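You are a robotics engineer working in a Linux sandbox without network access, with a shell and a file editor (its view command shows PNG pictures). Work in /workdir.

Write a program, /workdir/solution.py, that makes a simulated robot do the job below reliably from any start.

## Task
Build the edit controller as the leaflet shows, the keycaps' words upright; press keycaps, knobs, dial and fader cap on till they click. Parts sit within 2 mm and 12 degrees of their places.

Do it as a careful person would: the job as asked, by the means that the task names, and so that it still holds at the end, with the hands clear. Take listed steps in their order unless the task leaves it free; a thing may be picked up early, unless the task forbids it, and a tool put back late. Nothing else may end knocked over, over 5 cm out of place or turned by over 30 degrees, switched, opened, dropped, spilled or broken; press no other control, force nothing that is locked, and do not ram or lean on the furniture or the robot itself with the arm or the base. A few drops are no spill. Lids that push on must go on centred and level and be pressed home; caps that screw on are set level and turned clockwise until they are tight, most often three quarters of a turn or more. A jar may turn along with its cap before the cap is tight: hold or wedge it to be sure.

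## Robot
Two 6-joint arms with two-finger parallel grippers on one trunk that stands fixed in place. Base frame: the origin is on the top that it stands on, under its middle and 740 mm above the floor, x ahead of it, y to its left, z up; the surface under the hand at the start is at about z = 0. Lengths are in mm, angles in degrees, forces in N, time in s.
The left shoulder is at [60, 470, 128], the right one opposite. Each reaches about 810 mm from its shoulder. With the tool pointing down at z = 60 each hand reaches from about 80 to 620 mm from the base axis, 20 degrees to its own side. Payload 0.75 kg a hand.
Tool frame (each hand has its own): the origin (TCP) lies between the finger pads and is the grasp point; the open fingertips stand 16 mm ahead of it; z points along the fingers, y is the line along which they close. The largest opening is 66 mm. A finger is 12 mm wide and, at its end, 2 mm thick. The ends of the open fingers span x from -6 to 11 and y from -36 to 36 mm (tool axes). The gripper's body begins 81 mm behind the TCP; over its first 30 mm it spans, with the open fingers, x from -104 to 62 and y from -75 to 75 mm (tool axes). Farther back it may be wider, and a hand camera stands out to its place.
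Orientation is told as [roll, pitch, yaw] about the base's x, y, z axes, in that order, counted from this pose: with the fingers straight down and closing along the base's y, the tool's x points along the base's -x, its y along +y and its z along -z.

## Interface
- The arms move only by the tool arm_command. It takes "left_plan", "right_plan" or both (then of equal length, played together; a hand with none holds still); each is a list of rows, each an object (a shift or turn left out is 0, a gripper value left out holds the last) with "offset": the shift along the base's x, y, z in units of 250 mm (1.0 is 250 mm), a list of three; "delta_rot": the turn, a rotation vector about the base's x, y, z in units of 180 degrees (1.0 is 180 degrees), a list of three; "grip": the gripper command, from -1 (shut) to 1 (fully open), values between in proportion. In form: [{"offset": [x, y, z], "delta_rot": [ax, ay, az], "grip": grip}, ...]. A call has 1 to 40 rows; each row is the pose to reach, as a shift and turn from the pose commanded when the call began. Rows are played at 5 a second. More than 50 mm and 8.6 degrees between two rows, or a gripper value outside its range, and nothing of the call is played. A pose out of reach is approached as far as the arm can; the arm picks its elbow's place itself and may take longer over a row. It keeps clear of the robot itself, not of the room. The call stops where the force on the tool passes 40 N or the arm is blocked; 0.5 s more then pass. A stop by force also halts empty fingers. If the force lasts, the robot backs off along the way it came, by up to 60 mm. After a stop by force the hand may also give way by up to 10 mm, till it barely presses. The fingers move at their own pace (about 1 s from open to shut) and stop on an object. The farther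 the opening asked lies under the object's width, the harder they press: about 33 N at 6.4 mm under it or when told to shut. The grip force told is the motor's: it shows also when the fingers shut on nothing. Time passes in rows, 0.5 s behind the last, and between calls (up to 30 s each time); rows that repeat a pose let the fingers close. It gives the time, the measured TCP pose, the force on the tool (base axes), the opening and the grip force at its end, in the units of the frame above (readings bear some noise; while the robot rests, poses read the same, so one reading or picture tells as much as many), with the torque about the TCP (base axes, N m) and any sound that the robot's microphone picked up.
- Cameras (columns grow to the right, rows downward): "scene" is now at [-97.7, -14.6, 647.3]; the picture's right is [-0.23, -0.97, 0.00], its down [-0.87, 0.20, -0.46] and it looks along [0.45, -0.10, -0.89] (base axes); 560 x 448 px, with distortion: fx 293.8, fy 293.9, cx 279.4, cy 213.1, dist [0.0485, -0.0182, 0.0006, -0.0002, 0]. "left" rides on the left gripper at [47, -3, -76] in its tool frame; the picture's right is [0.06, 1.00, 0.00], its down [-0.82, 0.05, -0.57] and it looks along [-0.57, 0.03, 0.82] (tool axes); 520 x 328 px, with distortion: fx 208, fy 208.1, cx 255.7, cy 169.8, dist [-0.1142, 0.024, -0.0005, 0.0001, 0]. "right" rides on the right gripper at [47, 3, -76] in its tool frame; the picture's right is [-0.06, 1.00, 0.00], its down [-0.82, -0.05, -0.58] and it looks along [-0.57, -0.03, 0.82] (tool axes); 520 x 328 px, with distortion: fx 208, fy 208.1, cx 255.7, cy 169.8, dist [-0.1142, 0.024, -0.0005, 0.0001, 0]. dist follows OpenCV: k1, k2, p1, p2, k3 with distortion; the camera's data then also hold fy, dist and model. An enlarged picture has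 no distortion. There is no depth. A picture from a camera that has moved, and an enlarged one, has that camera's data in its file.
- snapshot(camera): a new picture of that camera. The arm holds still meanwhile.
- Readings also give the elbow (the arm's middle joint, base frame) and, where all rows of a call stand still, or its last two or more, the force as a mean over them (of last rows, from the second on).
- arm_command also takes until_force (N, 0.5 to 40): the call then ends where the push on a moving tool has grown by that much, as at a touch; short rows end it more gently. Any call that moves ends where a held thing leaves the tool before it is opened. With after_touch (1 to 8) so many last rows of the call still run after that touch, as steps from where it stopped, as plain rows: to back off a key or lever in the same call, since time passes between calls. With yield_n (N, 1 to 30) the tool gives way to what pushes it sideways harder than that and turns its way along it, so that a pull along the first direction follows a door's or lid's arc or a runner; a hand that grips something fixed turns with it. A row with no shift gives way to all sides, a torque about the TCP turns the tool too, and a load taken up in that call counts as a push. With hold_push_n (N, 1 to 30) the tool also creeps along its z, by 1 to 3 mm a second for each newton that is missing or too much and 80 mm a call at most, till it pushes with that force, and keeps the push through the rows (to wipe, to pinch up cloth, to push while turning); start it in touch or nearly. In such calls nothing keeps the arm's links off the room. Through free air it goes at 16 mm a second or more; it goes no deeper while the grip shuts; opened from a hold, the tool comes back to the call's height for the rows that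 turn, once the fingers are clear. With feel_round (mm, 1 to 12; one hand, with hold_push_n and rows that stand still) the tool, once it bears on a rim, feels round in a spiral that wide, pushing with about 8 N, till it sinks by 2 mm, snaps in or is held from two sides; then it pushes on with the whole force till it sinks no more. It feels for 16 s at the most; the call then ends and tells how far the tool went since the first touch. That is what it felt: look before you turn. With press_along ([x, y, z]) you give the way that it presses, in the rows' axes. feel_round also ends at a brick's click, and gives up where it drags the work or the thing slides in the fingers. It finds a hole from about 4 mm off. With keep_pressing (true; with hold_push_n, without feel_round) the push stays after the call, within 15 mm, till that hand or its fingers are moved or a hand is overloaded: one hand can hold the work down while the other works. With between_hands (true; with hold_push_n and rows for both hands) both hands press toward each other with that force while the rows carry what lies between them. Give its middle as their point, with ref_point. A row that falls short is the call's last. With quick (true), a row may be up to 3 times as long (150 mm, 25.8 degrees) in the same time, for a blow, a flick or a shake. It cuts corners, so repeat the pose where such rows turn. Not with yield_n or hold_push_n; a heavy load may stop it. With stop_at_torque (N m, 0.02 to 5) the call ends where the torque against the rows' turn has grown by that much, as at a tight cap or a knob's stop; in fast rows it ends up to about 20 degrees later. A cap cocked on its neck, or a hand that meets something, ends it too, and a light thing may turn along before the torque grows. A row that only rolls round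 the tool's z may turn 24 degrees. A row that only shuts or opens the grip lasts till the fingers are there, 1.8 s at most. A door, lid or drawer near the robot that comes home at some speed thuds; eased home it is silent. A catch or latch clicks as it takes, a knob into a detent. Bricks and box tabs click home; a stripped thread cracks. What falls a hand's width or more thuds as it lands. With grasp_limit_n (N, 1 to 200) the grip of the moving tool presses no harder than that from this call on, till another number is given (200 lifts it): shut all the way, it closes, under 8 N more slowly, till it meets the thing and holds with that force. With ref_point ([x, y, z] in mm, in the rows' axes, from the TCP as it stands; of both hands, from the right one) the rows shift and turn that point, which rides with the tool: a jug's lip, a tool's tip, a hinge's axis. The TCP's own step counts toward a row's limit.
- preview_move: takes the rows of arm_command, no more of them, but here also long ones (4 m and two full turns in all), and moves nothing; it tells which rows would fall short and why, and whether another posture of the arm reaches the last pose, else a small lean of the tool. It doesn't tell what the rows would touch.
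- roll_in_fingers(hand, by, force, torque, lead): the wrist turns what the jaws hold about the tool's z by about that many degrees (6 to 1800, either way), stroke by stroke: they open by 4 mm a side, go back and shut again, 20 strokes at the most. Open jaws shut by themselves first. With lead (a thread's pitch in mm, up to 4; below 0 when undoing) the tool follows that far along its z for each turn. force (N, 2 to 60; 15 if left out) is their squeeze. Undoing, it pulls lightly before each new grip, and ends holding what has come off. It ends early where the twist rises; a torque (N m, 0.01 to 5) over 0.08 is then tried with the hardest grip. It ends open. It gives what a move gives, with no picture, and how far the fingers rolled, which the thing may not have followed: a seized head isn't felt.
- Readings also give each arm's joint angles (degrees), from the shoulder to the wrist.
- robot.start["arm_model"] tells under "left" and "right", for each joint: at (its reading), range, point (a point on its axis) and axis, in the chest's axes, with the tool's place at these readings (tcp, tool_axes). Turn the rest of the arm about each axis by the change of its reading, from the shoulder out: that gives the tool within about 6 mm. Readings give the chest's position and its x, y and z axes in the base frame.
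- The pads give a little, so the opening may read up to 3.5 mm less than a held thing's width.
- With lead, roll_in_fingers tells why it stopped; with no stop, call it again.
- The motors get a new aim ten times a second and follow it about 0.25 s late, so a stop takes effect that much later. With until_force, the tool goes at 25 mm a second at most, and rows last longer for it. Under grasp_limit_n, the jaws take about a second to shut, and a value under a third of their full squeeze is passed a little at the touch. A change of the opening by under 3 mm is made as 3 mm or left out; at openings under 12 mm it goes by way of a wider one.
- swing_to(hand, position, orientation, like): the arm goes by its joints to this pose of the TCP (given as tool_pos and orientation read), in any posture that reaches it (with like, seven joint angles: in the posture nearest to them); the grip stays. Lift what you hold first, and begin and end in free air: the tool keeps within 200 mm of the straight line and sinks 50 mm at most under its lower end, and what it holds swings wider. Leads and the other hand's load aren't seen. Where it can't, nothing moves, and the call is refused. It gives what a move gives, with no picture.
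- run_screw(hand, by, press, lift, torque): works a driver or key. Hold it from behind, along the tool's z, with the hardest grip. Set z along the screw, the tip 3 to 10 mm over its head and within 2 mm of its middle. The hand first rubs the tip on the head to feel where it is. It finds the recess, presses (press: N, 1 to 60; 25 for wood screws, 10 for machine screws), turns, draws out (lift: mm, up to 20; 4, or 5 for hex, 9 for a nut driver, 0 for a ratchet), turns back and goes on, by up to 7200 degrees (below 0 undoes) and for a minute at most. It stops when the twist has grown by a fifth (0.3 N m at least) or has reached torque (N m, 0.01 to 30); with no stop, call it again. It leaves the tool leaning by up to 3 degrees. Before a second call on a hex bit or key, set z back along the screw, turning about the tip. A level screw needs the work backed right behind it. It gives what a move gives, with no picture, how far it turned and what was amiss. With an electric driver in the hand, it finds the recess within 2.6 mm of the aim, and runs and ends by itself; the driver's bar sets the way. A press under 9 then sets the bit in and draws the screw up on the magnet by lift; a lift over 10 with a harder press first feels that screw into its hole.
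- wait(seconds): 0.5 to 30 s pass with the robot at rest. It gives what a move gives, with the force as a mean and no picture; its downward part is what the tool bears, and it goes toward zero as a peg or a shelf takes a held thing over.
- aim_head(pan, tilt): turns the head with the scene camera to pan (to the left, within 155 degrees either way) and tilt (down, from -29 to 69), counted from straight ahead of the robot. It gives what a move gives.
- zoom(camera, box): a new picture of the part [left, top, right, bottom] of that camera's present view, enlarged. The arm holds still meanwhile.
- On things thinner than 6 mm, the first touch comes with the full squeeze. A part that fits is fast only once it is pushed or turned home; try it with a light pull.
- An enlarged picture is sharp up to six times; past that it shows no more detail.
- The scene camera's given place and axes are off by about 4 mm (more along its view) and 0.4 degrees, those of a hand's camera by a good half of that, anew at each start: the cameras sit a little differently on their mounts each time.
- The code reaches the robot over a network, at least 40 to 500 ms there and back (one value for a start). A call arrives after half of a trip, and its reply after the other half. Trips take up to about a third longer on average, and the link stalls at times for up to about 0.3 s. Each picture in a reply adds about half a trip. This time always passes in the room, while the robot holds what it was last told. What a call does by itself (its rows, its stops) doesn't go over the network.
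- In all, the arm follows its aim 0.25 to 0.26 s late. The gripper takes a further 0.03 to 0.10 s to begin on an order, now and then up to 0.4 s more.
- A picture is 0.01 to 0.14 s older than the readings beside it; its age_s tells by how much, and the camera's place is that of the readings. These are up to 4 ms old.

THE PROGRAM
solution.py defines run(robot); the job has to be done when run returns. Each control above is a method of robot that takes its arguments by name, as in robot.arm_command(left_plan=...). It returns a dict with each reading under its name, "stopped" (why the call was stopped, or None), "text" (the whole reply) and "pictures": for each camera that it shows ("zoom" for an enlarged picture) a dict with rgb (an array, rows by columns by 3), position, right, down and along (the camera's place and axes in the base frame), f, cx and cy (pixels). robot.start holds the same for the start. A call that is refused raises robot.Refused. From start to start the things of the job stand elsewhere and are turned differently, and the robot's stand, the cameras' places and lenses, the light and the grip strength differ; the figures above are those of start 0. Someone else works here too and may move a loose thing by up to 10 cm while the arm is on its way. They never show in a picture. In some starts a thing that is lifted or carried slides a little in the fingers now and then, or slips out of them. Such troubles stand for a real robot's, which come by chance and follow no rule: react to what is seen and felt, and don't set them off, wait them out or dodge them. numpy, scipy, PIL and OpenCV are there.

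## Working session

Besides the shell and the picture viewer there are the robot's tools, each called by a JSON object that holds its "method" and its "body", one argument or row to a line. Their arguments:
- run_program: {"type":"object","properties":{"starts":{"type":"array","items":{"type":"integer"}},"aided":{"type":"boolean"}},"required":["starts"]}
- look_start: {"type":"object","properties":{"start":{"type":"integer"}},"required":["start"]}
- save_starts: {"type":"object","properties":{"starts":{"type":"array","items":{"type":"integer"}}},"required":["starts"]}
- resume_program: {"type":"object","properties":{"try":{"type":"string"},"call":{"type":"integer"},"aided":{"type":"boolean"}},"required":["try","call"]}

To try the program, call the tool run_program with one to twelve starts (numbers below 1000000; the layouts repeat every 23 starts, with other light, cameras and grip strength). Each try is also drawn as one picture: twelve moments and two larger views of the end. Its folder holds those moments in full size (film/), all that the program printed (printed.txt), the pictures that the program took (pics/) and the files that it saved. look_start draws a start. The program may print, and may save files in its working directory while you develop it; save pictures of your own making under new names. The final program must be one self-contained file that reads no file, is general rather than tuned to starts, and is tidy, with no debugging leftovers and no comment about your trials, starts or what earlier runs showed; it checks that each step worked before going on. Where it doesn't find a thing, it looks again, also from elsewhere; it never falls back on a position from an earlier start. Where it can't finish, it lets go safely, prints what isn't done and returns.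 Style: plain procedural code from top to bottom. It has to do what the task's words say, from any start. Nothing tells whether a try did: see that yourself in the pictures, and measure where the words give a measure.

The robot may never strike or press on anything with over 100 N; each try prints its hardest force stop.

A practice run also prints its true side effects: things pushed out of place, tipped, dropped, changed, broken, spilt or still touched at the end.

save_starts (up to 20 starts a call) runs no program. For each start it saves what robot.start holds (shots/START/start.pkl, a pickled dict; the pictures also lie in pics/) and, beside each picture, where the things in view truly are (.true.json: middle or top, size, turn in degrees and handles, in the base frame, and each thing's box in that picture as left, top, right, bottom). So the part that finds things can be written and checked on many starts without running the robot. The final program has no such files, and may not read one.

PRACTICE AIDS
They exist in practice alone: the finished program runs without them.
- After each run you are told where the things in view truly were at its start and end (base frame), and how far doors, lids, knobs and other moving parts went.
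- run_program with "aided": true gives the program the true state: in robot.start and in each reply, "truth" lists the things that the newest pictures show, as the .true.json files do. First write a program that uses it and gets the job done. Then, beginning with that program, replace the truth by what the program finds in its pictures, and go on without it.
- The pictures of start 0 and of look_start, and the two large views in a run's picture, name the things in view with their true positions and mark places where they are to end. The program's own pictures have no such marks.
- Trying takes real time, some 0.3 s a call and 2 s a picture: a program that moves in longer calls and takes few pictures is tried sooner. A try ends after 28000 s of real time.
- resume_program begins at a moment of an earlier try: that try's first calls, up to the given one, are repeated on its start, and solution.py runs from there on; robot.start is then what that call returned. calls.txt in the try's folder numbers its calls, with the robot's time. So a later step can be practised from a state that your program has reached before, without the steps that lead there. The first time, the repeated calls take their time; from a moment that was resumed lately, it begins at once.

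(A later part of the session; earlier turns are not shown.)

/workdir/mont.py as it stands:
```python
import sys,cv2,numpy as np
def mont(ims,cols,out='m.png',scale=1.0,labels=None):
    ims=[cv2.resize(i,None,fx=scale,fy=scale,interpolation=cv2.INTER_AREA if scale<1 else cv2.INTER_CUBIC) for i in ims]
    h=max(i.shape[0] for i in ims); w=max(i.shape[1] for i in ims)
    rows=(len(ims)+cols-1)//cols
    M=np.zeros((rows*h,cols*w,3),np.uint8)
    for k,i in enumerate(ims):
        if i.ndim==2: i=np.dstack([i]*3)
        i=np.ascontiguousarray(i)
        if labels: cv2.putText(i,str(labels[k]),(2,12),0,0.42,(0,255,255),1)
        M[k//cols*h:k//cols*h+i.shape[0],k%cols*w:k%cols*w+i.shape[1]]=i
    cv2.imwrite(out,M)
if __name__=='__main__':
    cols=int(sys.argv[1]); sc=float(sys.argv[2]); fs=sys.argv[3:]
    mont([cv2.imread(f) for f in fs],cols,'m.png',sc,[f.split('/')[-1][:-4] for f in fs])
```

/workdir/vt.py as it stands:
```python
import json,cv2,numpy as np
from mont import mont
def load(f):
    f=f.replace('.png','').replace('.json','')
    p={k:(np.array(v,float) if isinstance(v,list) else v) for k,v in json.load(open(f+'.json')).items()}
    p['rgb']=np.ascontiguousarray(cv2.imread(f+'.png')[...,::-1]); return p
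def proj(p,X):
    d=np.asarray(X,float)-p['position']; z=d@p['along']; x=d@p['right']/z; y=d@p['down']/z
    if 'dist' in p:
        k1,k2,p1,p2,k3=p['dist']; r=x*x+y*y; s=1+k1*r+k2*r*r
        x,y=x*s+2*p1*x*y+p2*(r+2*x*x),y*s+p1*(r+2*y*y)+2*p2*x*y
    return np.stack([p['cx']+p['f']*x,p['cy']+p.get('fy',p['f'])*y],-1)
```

{"method": "run_program", "body": {
  "starts": [0,3,7,8,10,14,15,16,18,21],
  "aided": true
}}

```text
start 0: the program ran to its end; ended at 105 s after 90 calls; force stops 0; side effects: none; picture: runs/009_start0/film.png
truly, at the start (base frame, mm): controller case middle [275.0, -50.0, 37.0], turned -90.0 degrees; key switch middle [150.0, 149.0, 9.0], turned 146.0 degrees; key switch middle [251.0, 252.0, 28.0], turned -30.0 degrees; key switch middle [198.0, 230.0, 28.0], turned 87.0 degrees; key switch middle [278.0, 152.0, 28.0], turned 41.0 degrees; key switch middle [250.0, 218.0, 28.0], turned -79.0 degrees; key switch middle [239.0, 149.0, 28.0], turned -160.0 degrees; shuttle ring middle [350.0, -250.0, 21.0], turned -90.0 degrees; keycap middle [291.0, -316.0, 22.0], turned -100.0 degrees; keycap middle [235.0, -299.0, 22.0], turned 94.0 degrees; keycap middle [247.0, -341.0, 22.0], turned -18.0 degrees; keycap middle [168.0, -359.0, 12.0], turned -14.0 degrees; keycap middle [273.0, -235.0, 22.0], turned -82.0 degrees; keycap middle [182.0, -284.0, 17.0], turned 122.0 degrees; jog dial middle [342.0, -340.0, 25.0], turned -90.0 degrees; encoder knob middle [170.0, -26.0, 11.0], turned -92.0 degrees
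truly, at the end (base frame, mm): controller case middle [275.0, -50.0, 37.0], turned -90.0 degrees; key switch middle [150.0, 149.0, 9.0], turned 146.0 degrees; key switch middle [251.0, 252.0, 28.0], turned -30.0 degrees; key switch middle [198.0, 230.0, 28.0], turned 87.0 degrees; key switch middle [278.0, 152.0, 28.0], turned 41.0 degrees; key switch middle [250.0, 218.0, 28.0], turned -79.0 degrees; key switch middle [239.0, 149.0, 28.0], turned -160.0 degrees; shuttle ring middle [350.0, -250.0, 21.0], turned -90.0 degrees; keycap middle [291.0, -316.0, 22.0], turned -100.0 degrees; keycap middle [235.0, -299.0, 22.0], turned 94.0 degrees; keycap middle [247.0, -341.0, 22.0], turned -18.0 degrees; keycap middle [168.0, -359.0, 12.0], turned -14.0 degrees; keycap middle [273.0, -235.0, 22.0], turned -82.0 degrees; keycap middle [182.0, -284.0, 17.0], turned 122.0 degrees; jog dial middle [342.0, -340.0, 25.0], turned -90.0 degrees; encoder knob middle [170.0, -26.0, 11.0], turned -92.0 degrees
1798480673.8559494 96.78136038780212

start 3: the program ran to its end; ended at 110 s after 88 calls; force stops 0; side effects: none; picture: runs/009_start3/film.png
truly, at the start (base frame, mm): controller case middle [232.0, -69.0, 37.0], turned 97.0 degrees; key switch middle [265.0, 240.0, 28.0], turned 152.0 degrees; key switch middle [290.0, 109.0, 28.0], turned 0.0 degrees; key switch middle [148.0, 126.0, 9.0], turned 78.0 degrees; key switch middle [344.0, 212.0, 28.0], turned 80.0 degrees; key switch middle [191.0, 208.0, 28.0], turned -73.0 degrees; key switch middle [264.0, 148.0, 28.0], turned 140.0 degrees; shuttle ring middle [350.0, -250.0, 21.0], turned -90.0 degrees; keycap middle [273.0, -295.0, 22.0], turned -99.0 degrees; keycap middle [170.0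, -270.0, 12.0], turned -152.0 degrees; keycap middle [259.0, -359.0, 22.0], turned 106.0 degrees; keycap middle [215.0, -355.0, 22.0], turned -104.0 degrees; keycap middle [273.0, -235.0, 22.0], turned -82.0 degrees; keycap middle [198.0, -308.0, 22.0], turned -159.0 degrees; jog dial middle [342.0, -340.0, 25.0], turned -90.0 degrees; encoder knob middle [329.0, 114.0, 24.0], turned 178.0 degrees
truly, at the end (base frame, mm): controller case middle [232.0, -69.0, 37.0], turned 97.0 degrees; key switch middle [265.0, 240.0, 28.0], turned 152.0 degrees; key switch middle [290.0, 109.0, 28.0], turned 0.0 degrees; key switch middle [148.0, 126.0, 9.0], turned 78.0 degrees; key switch middle [344.0, 212.0, 28.0], turned 80.0 degrees; key switch middle [191.0, 208.0, 28.0], turned -73.0 degrees; key switch middle [264.0, 148.0, 28.0], turned 140.0 degrees; shuttle ring middle [350.0, -250.0, 21.0], turned -90.0 degrees; keycap middle [273.0, -295.0, 22.0], turned -99.0 degrees; keycap middle [170.0, -270.0, 12.0], turned -152.0 degrees; keycap middle [259.0, -359.0, 22.0], turned 106.0 degrees; keycap middle [215.0, -355.0, 22.0], turned -104.0 degrees; keycap middle [273.0, -235.0, 22.0], turned -82.0 degrees; keycap middle [198.0, -308.0, 22.0], turned -159.0 degrees; jog dial middle [342.0, -340.0, 25.0], turned -90.0 degrees; encoder knob middle [329.0, 114.0, 24.0], turned 178.0 degrees
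1798480691.4792225 100.44744348526001

start 7: the program ran to its end; ended at 124 s after 89 calls; force stops 0; side effects: none; picture: runs/009_start7/film.png
truly, at the start (base frame, mm): controller case middle [225.0, 0.0, 37.0], turned -90.0 degrees; key switch middle [148.0, 156.0, 28.0], turned -135.0 degrees; key switch middle [92.0, 243.0, 9.0], turned -111.0 degrees; key switch middle [175.0, 230.0, 28.0], turned -117.0 degrees; key switch middle [202.0, 189.0, 28.0], turned 73.0 degrees; key switch middle [209.0, 299.0, 28.0], turned 180.0 degrees; key switch middle [249.0, 307.0, 28.0], turned -8.0 degrees; shuttle ring middle [300.0, -200.0, 21.0], turned -90.0 degrees; keycap middle [217.0, -229.0, 22.0], turned 173.0 degrees; keycap middle [165.0, -185.0, 22.0], turned -78.0 degrees; keycap middle [223.0, -305.0, 22.0], turned -85.0 degrees; keycap middle [165.0, -305.0, 22.0], turned -104.0 degrees; keycap middle [226.0, -160.0, 22.0], turned -34.0 degrees; keycap middle [119.0, -235.0, 12.0], turned -83.0 degrees; jog dial middle [292.0, -290.0, 25.0], turned -90.0 degrees; encoder knob middle [285.0, 185.0, 24.0], turned -90.0 degrees
truly, at the end (base frame, mm): controller case middle [225.0, 0.0, 37.0], turned -90.0 degrees; key switch middle [148.0, 156.0, 28.0], turned -135.0 degrees; key switch middle [92.0, 243.0, 9.0], turned -111.0 degrees; key switch middle [175.0, 230.0, 28.0], turned -117.0 degrees; key switch middle [202.0, 189.0, 28.0], turned 73.0 degrees; key switch middle [209.0, 299.0, 28.0], turned 180.0 degrees; key switch middle [249.0, 307.0, 28.0], turned -8.0 degrees; shuttle ring middle [300.0, -200.0, 21.0], turned -90.0 degrees; keycap middle [217.0, -229.0, 22.0], turned 173.0 degrees; keycap middle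 [165.0, -185.0, 22.0], turned -78.0 degrees; keycap middle [223.0, -305.0, 22.0], turned -85.0 degrees; keycap middle [165.0, -305.0, 22.0], turned -104.0 degrees; keycap middle [226.0, -160.0, 22.0], turned -34.0 degrees; keycap middle [119.0, -235.0, 12.0], turned -83.0 degrees; jog dial middle [292.0, -290.0, 25.0], turned -90.0 degrees; encoder knob middle [285.0, 185.0, 24.0], turned -90.0 degrees
1798480662.5159671 112.12999248504639

start 8: the program ran to its end; ended at 120 s after 88 calls; force stops 0; side effects: none; picture: runs/009_start8/film.png
truly, at the start (base frame, mm): controller case middle [249.0, -67.0, 37.0], turned -90.0 degrees; key switch middle [280.0, 265.0, 28.0], turned 175.0 degrees; key switch middle [282.0, 199.0, 28.0], turned 133.0 degrees; key switch middle [206.0, 100.0, 28.0], turned 32.0 degrees; key switch middle [343.0, -130.0, 28.0], turned -176.0 degrees; key switch middle [313.0, 138.0, 28.0], turned 4.0 degrees; key switch middle [211.0, 194.0, 28.0], turned -138.0 degrees; shuttle ring middle [350.0, -250.0, 21.0], turned -90.0 degrees; keycap middle [282.0, -312.0, 22.0], turned -114.0 degrees; keycap middle [224.0, -359.0, 22.0], turned 3.0 degrees; keycap middle [273.0, -355.0, 22.0], turned -85.0 degrees; keycap middle [171.0, -348.0, 12.0], turned 86.0 degrees; keycap middle [273.0, -235.0, 22.0], turned -82.0 degrees; keycap middle [195.0, -311.0, 22.0], turned -169.0 degrees; jog dial middle [338.0, -356.0, 25.0], turned 26.0 degrees; encoder knob middle [349.0, 139.0, 24.0], turned -23.0 degrees
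truly, at the end (base frame, mm): controller case middle [249.0, -67.0, 37.0], turned -90.0 degrees; key switch middle [280.0, 265.0, 28.0], turned 175.0 degrees; key switch middle [282.0, 199.0, 28.0], turned 133.0 degrees; key switch middle [206.0, 100.0, 28.0], turned 32.0 degrees; key switch middle [343.0, -130.0, 28.0], turned -176.0 degrees; key switch middle [313.0, 138.0, 28.0], turned 4.0 degrees; key switch middle [211.0, 194.0, 28.0], turned -138.0 degrees; shuttle ring middle [350.0, -250.0, 21.0], turned -90.0 degrees; keycap middle [282.0, -312.0, 22.0], turned -114.0 degrees; keycap middle [224.0, -359.0, 22.0], turned 3.0 degrees; keycap middle [273.0, -355.0, 22.0], turned -85.0 degrees; keycap middle [171.0, -348.0, 12.0], turned 86.0 degrees; keycap middle [273.0, -235.0, 22.0], turned -82.0 degrees; keycap middle [195.0, -311.0, 22.0], turned -169.0 degrees; jog dial middle [338.0, -356.0, 25.0], turned 26.0 degrees; encoder knob middle [349.0, 139.0, 24.0], turned -23.0 degrees
1798480662.5837626 107.80796647071838

start 10: the program ran to its end; ended at 100 s after 89 calls; force stops 0; side effects: none; picture: runs/009_start10/film.png
truly, at the start (base frame, mm): controller case middle [275.0, -50.0, 37.0], turned -90.0 degrees; key switch middle [241.0, 180.0, 28.0], turned 42.0 degrees; key switch middle [153.0, 60.0, 9.0], turned 126.0 degrees; key switch middle [215.0, 255.0, 28.0], turned -86.0 degrees; key switch middle [148.0, 202.0, 9.0], turned -93.0 degrees; key switch middle [281.0, 206.0, 28.0], turned -52.0 degrees; key switch middle [273.0, 255.0, 28.0], turned -80.0 degrees; shuttle ring middle [342.0, -243.0, 21.0], turned 28.0 degrees; keycap middle [273.0, -295.0, 22.0], turned -99.0 degrees; keycap middle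 [169.0, -221.0, 7.0], turned -85.0 degrees; keycap middle [273.0, -355.0, 22.0], turned -85.0 degrees; keycap middle [213.0, -343.0, 22.0], turned 22.0 degrees; keycap middle [273.0, -235.0, 22.0], turned -82.0 degrees; keycap middle [159.0, -261.0, 7.0], turned -9.0 degrees; jog dial middle [342.0, -340.0, 25.0], turned -90.0 degrees; encoder knob middle [335.0, 135.0, 24.0], turned -90.0 degrees
truly, at the end (base frame, mm): controller case middle [275.0, -50.0, 37.0], turned -90.0 degrees; key switch middle [241.0, 180.0, 28.0], turned 42.0 degrees; key switch middle [153.0, 60.0, 9.0], turned 126.0 degrees; key switch middle [215.0, 255.0, 28.0], turned -86.0 degrees; key switch middle [148.0, 202.0, 9.0], turned -93.0 degrees; key switch middle [281.0, 206.0, 28.0], turned -52.0 degrees; key switch middle [273.0, 255.0, 28.0], turned -80.0 degrees; shuttle ring middle [342.0, -243.0, 21.0], turned 28.0 degrees; keycap middle [273.0, -295.0, 22.0], turned -99.0 degrees; keycap middle [169.0, -221.0, 7.0], turned -85.0 degrees; keycap middle [273.0, -355.0, 22.0], turned -85.0 degrees; keycap middle [213.0, -343.0, 22.0], turned 22.0 degrees; keycap middle [273.0, -235.0, 22.0], turned -82.0 degrees; keycap middle [159.0, -261.0, 7.0], turned -9.0 degrees; jog dial middle [342.0, -340.0, 25.0], turned -90.0 degrees; encoder knob middle [335.0, 135.0, 24.0], turned -90.0 degrees
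1798480681.903871 91.78887271881104

start 14: the program ran to its end; ended at 138 s after 89 calls; force stops 0; side effects: none; picture: runs/009_start14/film.png
truly, at the start (base frame, mm): controller case middle [179.0, -58.0, 32.0], turned -93.0 degrees; key switch middle [150.0, 133.0, 9.0], turned 93.0 degrees; key switch middle [218.0, 176.0, 28.0], turned -29.0 degrees; key switch middle [245.0, 257.0, 28.0], turned -77.0 degrees; key switch middle [342.0, -111.0, 28.0], turned -75.0 degrees; key switch middle [262.0, 200.0, 28.0], turned 138.0 degrees; key switch middle [302.0, 245.0, 28.0], turned -153.0 degrees; shuttle ring middle [350.0, -250.0, 21.0], turned -90.0 degrees; keycap middle [332.0, -162.0, 22.0], turned -164.0 degrees; keycap middle [306.0, -47.0, 22.0], turned 104.0 degrees; keycap middle [217.0, -241.0, 22.0], turned 94.0 degrees; keycap middle [280.0, -300.0, 22.0], turned -136.0 degrees; keycap middle [273.0, -235.0, 22.0], turned -82.0 degrees; keycap middle [192.0, -327.0, 22.0], turned -13.0 degrees; jog dial middle [342.0, -340.0, 25.0], turned -90.0 degrees; encoder knob middle [318.0, 112.0, 24.0], turned 139.0 degrees
truly, at the end (base frame, mm): controller case middle [179.0, -58.0, 32.0], turned -93.0 degrees; key switch middle [150.0, 133.0, 9.0], turned 93.0 degrees; key switch middle [218.0, 176.0, 28.0], turned -29.0 degrees; key switch middle [245.0, 257.0, 28.0], turned -77.0 degrees; key switch middle [342.0, -111.0, 28.0], turned -75.0 degrees; key switch middle [262.0, 200.0, 28.0], turned 138.0 degrees; key switch middle [302.0, 245.0, 28.0], turned -153.0 degrees; shuttle ring middle [350.0, -250.0, 21.0], turned -90.0 degrees; keycap middle [332.0, -162.0, 22.0], turned -164.0 degrees; keycap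 middle [306.0, -47.0, 22.0], turned 104.0 degrees; keycap middle [217.0, -241.0, 22.0], turned 94.0 degrees; keycap middle [280.0, -300.0, 22.0], turned -136.0 degrees; keycap middle [273.0, -235.0, 22.0], turned -82.0 degrees; keycap middle [192.0, -327.0, 22.0], turned -13.0 degrees; jog dial middle [342.0, -340.0, 25.0], turned -90.0 degrees; encoder knob middle [318.0, 112.0, 24.0], turned 139.0 degrees
1798480681.1568336 119.81335210800171

start 15: the program ran to its end; ended at 97 s after 87 calls; force stops 0; side effects: none; picture: runs/009_start15/film.png
truly, at the start (base frame, mm): controller case middle [219.0, -65.0, 35.0], turned -150.0 degrees; key switch middle [121.0, 89.0, 9.0], turned -153.0 degrees; key switch middle [147.0, 186.0, 9.0], turned -60.0 degrees; key switch middle [242.0, 261.0, 28.0], turned 55.0 degrees; key switch middle [226.0, 175.0, 28.0], turned 170.0 degrees; key switch middle [234.0, 101.0, 28.0], turned 29.0 degrees; key switch middle [350.0, 91.0, 28.0], turned -102.0 degrees; shuttle ring middle [350.0, -250.0, 21.0], turned -90.0 degrees; keycap middle [273.0, -295.0, 22.0], turned -99.0 degrees; keycap middle [199.0, -218.0, 22.0], turned 108.0 degrees; keycap middle [235.0, -349.0, 22.0], turned 45.0 degrees; keycap middle [174.0, -376.0, 12.0], turned -73.0 degrees; keycap middle [273.0, -235.0, 22.0], turned -82.0 degrees; keycap middle [215.0, -295.0, 22.0], turned -94.0 degrees; jog dial middle [342.0, -340.0, 25.0], turned -90.0 degrees; encoder knob middle [343.0, 254.0, 24.0], turned 104.0 degrees
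truly, at the end (base frame, mm): controller case middle [219.0, -65.0, 35.0], turned -150.0 degrees; key switch middle [121.0, 89.0, 9.0], turned -153.0 degrees; key switch middle [147.0, 186.0, 9.0], turned -60.0 degrees; key switch middle [242.0, 261.0, 28.0], turned 55.0 degrees; key switch middle [226.0, 175.0, 28.0], turned 170.0 degrees; key switch middle [234.0, 101.0, 28.0], turned 29.0 degrees; key switch middle [350.0, 91.0, 28.0], turned -102.0 degrees; shuttle ring middle [350.0, -250.0, 21.0], turned -90.0 degrees; keycap middle [273.0, -295.0, 22.0], turned -99.0 degrees; keycap middle [199.0, -218.0, 22.0], turned 108.0 degrees; keycap middle [235.0, -349.0, 22.0], turned 45.0 degrees; keycap middle [174.0, -376.0, 12.0], turned -73.0 degrees; keycap middle [273.0, -235.0, 22.0], turned -82.0 degrees; keycap middle [215.0, -295.0, 22.0], turned -94.0 degrees; jog dial middle [342.0, -340.0, 25.0], turned -90.0 degrees; encoder knob middle [343.0, 254.0, 24.0], turned 104.0 degrees
1798480698.2916765 91.50118923187256

start 16: the program ran to its end; ended at 105 s after 89 calls; force stops 0; side effects: none; picture: runs/009_start16/film.png
truly, at the start (base frame, mm): controller case middle [275.0, -50.0, 37.0], turned -90.0 degrees; key switch middle [249.0, 250.0, 28.0], turned -73.0 degrees; key switch middle [237.0, 194.0, 28.0], turned -55.0 degrees; key switch middle [194.0, 249.0, 28.0], turned 138.0 degrees; key switch middle [271.0, 110.0, 28.0], turned -130.0 degrees; key switch middle [286.0, 253.0, 28.0], turned -101.0 degrees; key switch middle [323.0, 106.0, 28.0], turned 157.0 degrees; shuttle ring middle [350.0, -250.0, 21.0], turned -90.0 degrees; keycap middle [273.0, -295.0, 22.0], turned -99.0 degrees; keycap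 middle [191.0, -259.0, 22.0], turned 30.0 degrees; keycap middle [279.0, -338.0, 22.0], turned 50.0 degrees; keycap middle [215.0, -355.0, 22.0], turned -104.0 degrees; keycap middle [273.0, -235.0, 22.0], turned -82.0 degrees; keycap middle [194.0, -307.0, 22.0], turned 21.0 degrees; jog dial middle [331.0, -358.0, 25.0], turned 100.0 degrees; encoder knob middle [169.0, 176.0, 10.0], turned 90.0 degrees
truly, at the end (base frame, mm): controller case middle [275.0, -50.0, 37.0], turned -90.0 degrees; key switch middle [249.0, 250.0, 28.0], turned -73.0 degrees; key switch middle [237.0, 194.0, 28.0], turned -55.0 degrees; key switch middle [194.0, 249.0, 28.0], turned 138.0 degrees; key switch middle [271.0, 110.0, 28.0], turned -130.0 degrees; key switch middle [286.0, 253.0, 28.0], turned -101.0 degrees; key switch middle [323.0, 106.0, 28.0], turned 157.0 degrees; shuttle ring middle [350.0, -250.0, 21.0], turned -90.0 degrees; keycap middle [273.0, -295.0, 22.0], turned -99.0 degrees; keycap middle [191.0, -259.0, 22.0], turned 30.0 degrees; keycap middle [279.0, -338.0, 22.0], turned 50.0 degrees; keycap middle [215.0, -355.0, 22.0], turned -104.0 degrees; keycap middle [273.0, -235.0, 22.0], turned -82.0 degrees; keycap middle [194.0, -307.0, 22.0], turned 21.0 degrees; jog dial middle [331.0, -358.0, 25.0], turned 100.0 degrees; encoder knob middle [169.0, 176.0, 10.0], turned 90.0 degrees
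1798480681.916722 96.44423341751099

start 18: the program ran to its end; ended at 124 s after 90 calls; force stops 0; side effects: none; picture: runs/009_start18/film.png
truly, at the start (base frame, mm): controller case middle [200.0, -57.0, 34.0], turned -132.0 degrees; key switch middle [225.0, 159.0, 28.0], turned -98.0 degrees; key switch middle [226.0, 127.0, 28.0], turned 95.0 degrees; key switch middle [166.0, 120.0, 9.0], turned -112.0 degrees; key switch middle [273.0, 135.0, 28.0], turned -75.0 degrees; key switch middle [324.0, 143.0, 28.0], turned -67.0 degrees; key switch middle [286.0, 247.0, 28.0], turned -96.0 degrees; shuttle ring middle [350.0, -250.0, 21.0], turned -90.0 degrees; keycap middle [273.0, -295.0, 22.0], turned -99.0 degrees; keycap middle [215.0, -235.0, 22.0], turned -78.0 degrees; keycap middle [273.0, -355.0, 22.0], turned -85.0 degrees; keycap middle [169.0, -353.0, 12.0], turned -100.0 degrees; keycap middle [273.0, -235.0, 22.0], turned -82.0 degrees; keycap middle [215.0, -295.0, 22.0], turned -94.0 degrees; jog dial middle [345.0, -366.0, 25.0], turned 135.0 degrees; encoder knob middle [199.0, 198.0, 24.0], turned 131.0 degrees
truly, at the end (base frame, mm): controller case middle [200.0, -57.0, 34.0], turned -132.0 degrees; key switch middle [225.0, 159.0, 28.0], turned -98.0 degrees; key switch middle [226.0, 127.0, 28.0], turned 95.0 degrees; key switch middle [166.0, 120.0, 9.0], turned -112.0 degrees; key switch middle [273.0, 135.0, 28.0], turned -75.0 degrees; key switch middle [324.0, 143.0, 28.0], turned -67.0 degrees; key switch middle [286.0, 247.0, 28.0], turned -96.0 degrees; shuttle ring middle [350.0, -250.0, 21.0], turned -90.0 degrees; keycap middle [273.0, -295.0, 22.0], turned -99.0 degrees; keycap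 middle [215.0, -235.0, 22.0], turned -78.0 degrees; keycap middle [273.0, -355.0, 22.0], turned -85.0 degrees; keycap middle [169.0, -353.0, 12.0], turned -100.0 degrees; keycap middle [273.0, -235.0, 22.0], turned -82.0 degrees; keycap middle [215.0, -295.0, 22.0], turned -94.0 degrees; jog dial middle [345.0, -366.0, 25.0], turned 135.0 degrees; encoder knob middle [199.0, 198.0, 24.0], turned 131.0 degrees
1798480662.585481 111.96279859542847

start 21: the program ran to its end; ended at 105 s after 89 calls; force stops 0; side effects: none; picture: runs/009_start21/film.png
truly, at the start (base frame, mm): controller case middle [266.0, 19.0, 35.0], turned -179.0 degrees; key switch middle [175.0, 239.0, 13.0], turned 163.0 degrees; key switch middle [212.0, 170.0, 28.0], turned 95.0 degrees; key switch middle [215.0, 255.0, 28.0], turned -86.0 degrees; key switch middle [273.0, 135.0, 28.0], turned -75.0 degrees; key switch middle [341.0, 158.0, 28.0], turned -104.0 degrees; key switch middle [286.0, 173.0, 28.0], turned 161.0 degrees; shuttle ring middle [350.0, -250.0, 21.0], turned -90.0 degrees; keycap middle [242.0, -299.0, 22.0], turned 19.0 degrees; keycap middle [172.0, -221.0, 12.0], turned -2.0 degrees; keycap middle [340.0, -134.0, 22.0], turned -87.0 degrees; keycap middle [165.0, -157.0, 12.0], turned -78.0 degrees; keycap middle [246.0, -81.0, 22.0], turned -58.0 degrees; keycap middle [267.0, -209.0, 22.0], turned 147.0 degrees; jog dial middle [338.0, -358.0, 25.0], turned -14.0 degrees; encoder knob middle [316.0, -177.0, 24.0], turned 82.0 degrees
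truly, at the end (base frame, mm): controller case middle [266.0, 19.0, 35.0], turned -179.0 degrees; key switch middle [175.0, 239.0, 13.0], turned 163.0 degrees; key switch middle [212.0, 170.0, 28.0], turned 95.0 degrees; key switch middle [215.0, 255.0, 28.0], turned -86.0 degrees; key switch middle [273.0, 135.0, 28.0], turned -75.0 degrees; key switch middle [341.0, 158.0, 28.0], turned -104.0 degrees; key switch middle [286.0, 173.0, 28.0], turned 161.0 degrees; shuttle ring middle [350.0, -250.0, 21.0], turned -90.0 degrees; keycap middle [242.0, -299.0, 22.0], turned 19.0 degrees; keycap middle [172.0, -221.0, 12.0], turned -2.0 degrees; keycap middle [340.0, -134.0, 22.0], turned -87.0 degrees; keycap middle [165.0, -157.0, 12.0], turned -78.0 degrees; keycap middle [246.0, -81.0, 22.0], turned -58.0 degrees; keycap middle [267.0, -209.0, 22.0], turned 147.0 degrees; jog dial middle [338.0, -358.0, 25.0], turned -14.0 degrees; encoder knob middle [316.0, -177.0, 24.0], turned 82.0 degrees
1798480658.2556016 98.09670495986938
```

```bash
cd /workdir; n=$(ls -d runs/* | tail -1 | cut -c6-8); for d in runs/${n}_*; do s=${d##*start}; mkdir -p data/s$s; cp $d/pics/* $d/log.pkl data/s$s/; done; ls data; ls data/s0 | grep png | tr '\n' ' '
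```

```text
close0
s0
s10
s14
s15
s16
s18
s21
s3
s7
s8
000_left.png 000_right.png 000_scene.png 004_scene.png 005_zoom.png 006_zoom.png 007_zoom.png 008_zoom.png 009_zoom.png 010_zoom.png 011_zoom.png 012_zoom.png 017_left.png 021_left.png 024_left.png 028_left.png 032_left.png 036_left.png 039_left.png 043_left.png 046_left.png 050_left.png 054_left.png 057_left.png 065_right.png 068_right.png 072_right.png 075_right.png 079_right.png 082_right.png 086_right.png 089_right.png 093_right.png 096_right.png 100_right.png 104_right.png 
```

```bash
cd /workdir; cat >> vt.py <<'E'
import glob
def stitch(s,F=1600.):
    ps=[load(f) for f in sorted(glob.glob(f'data/s{s}/*_zoom.png'))]
    lo=np.min([[-p['cx']/p['f'],-p['cy']/p['f']] for p in ps],0); hi=np.max([[(p['rgb'].shape[1]-p['cx'])/p['f'],(p['rgb'].shape[0]-p['cy'])/p['f']] for p in ps],0)
    size=tuple(((hi-lo)*F).astype(int)); acc=0; wt=1e-6
    for p in ps:
        k=F/p['f']; M=np.array([[k,0,-lo[0]*F-k*p['cx']],[0,k,-lo[1]*F-k*p['cy']]])
        w=np.zeros(p['rgb'].shape[:2],np.float32); w[2:-2,2:-2]=1
        w=cv2.warpAffine(w,M,size)[...,None]; acc=acc+w*cv2.warpAffine(p['rgb'],M,size,flags=cv2.INTER_CUBIC); wt=wt+w
    return dict(ps[0],f=F,cx=-lo[0]*F,cy=-lo[1]*F,rgb=(acc/wt).round().astype(np.uint8))
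E
python3 - <<'E'
from vt import *
ims=[stitch(s)['rgb'][...,::-1] for s in (3,7,8,10,14,15,18,21)]
print(ims[0].shape)
mont(ims,2,scale=.47,labels=(3,7,8,10,14,15,18,21))
E
```

```text
(807, 2012, 3)
```

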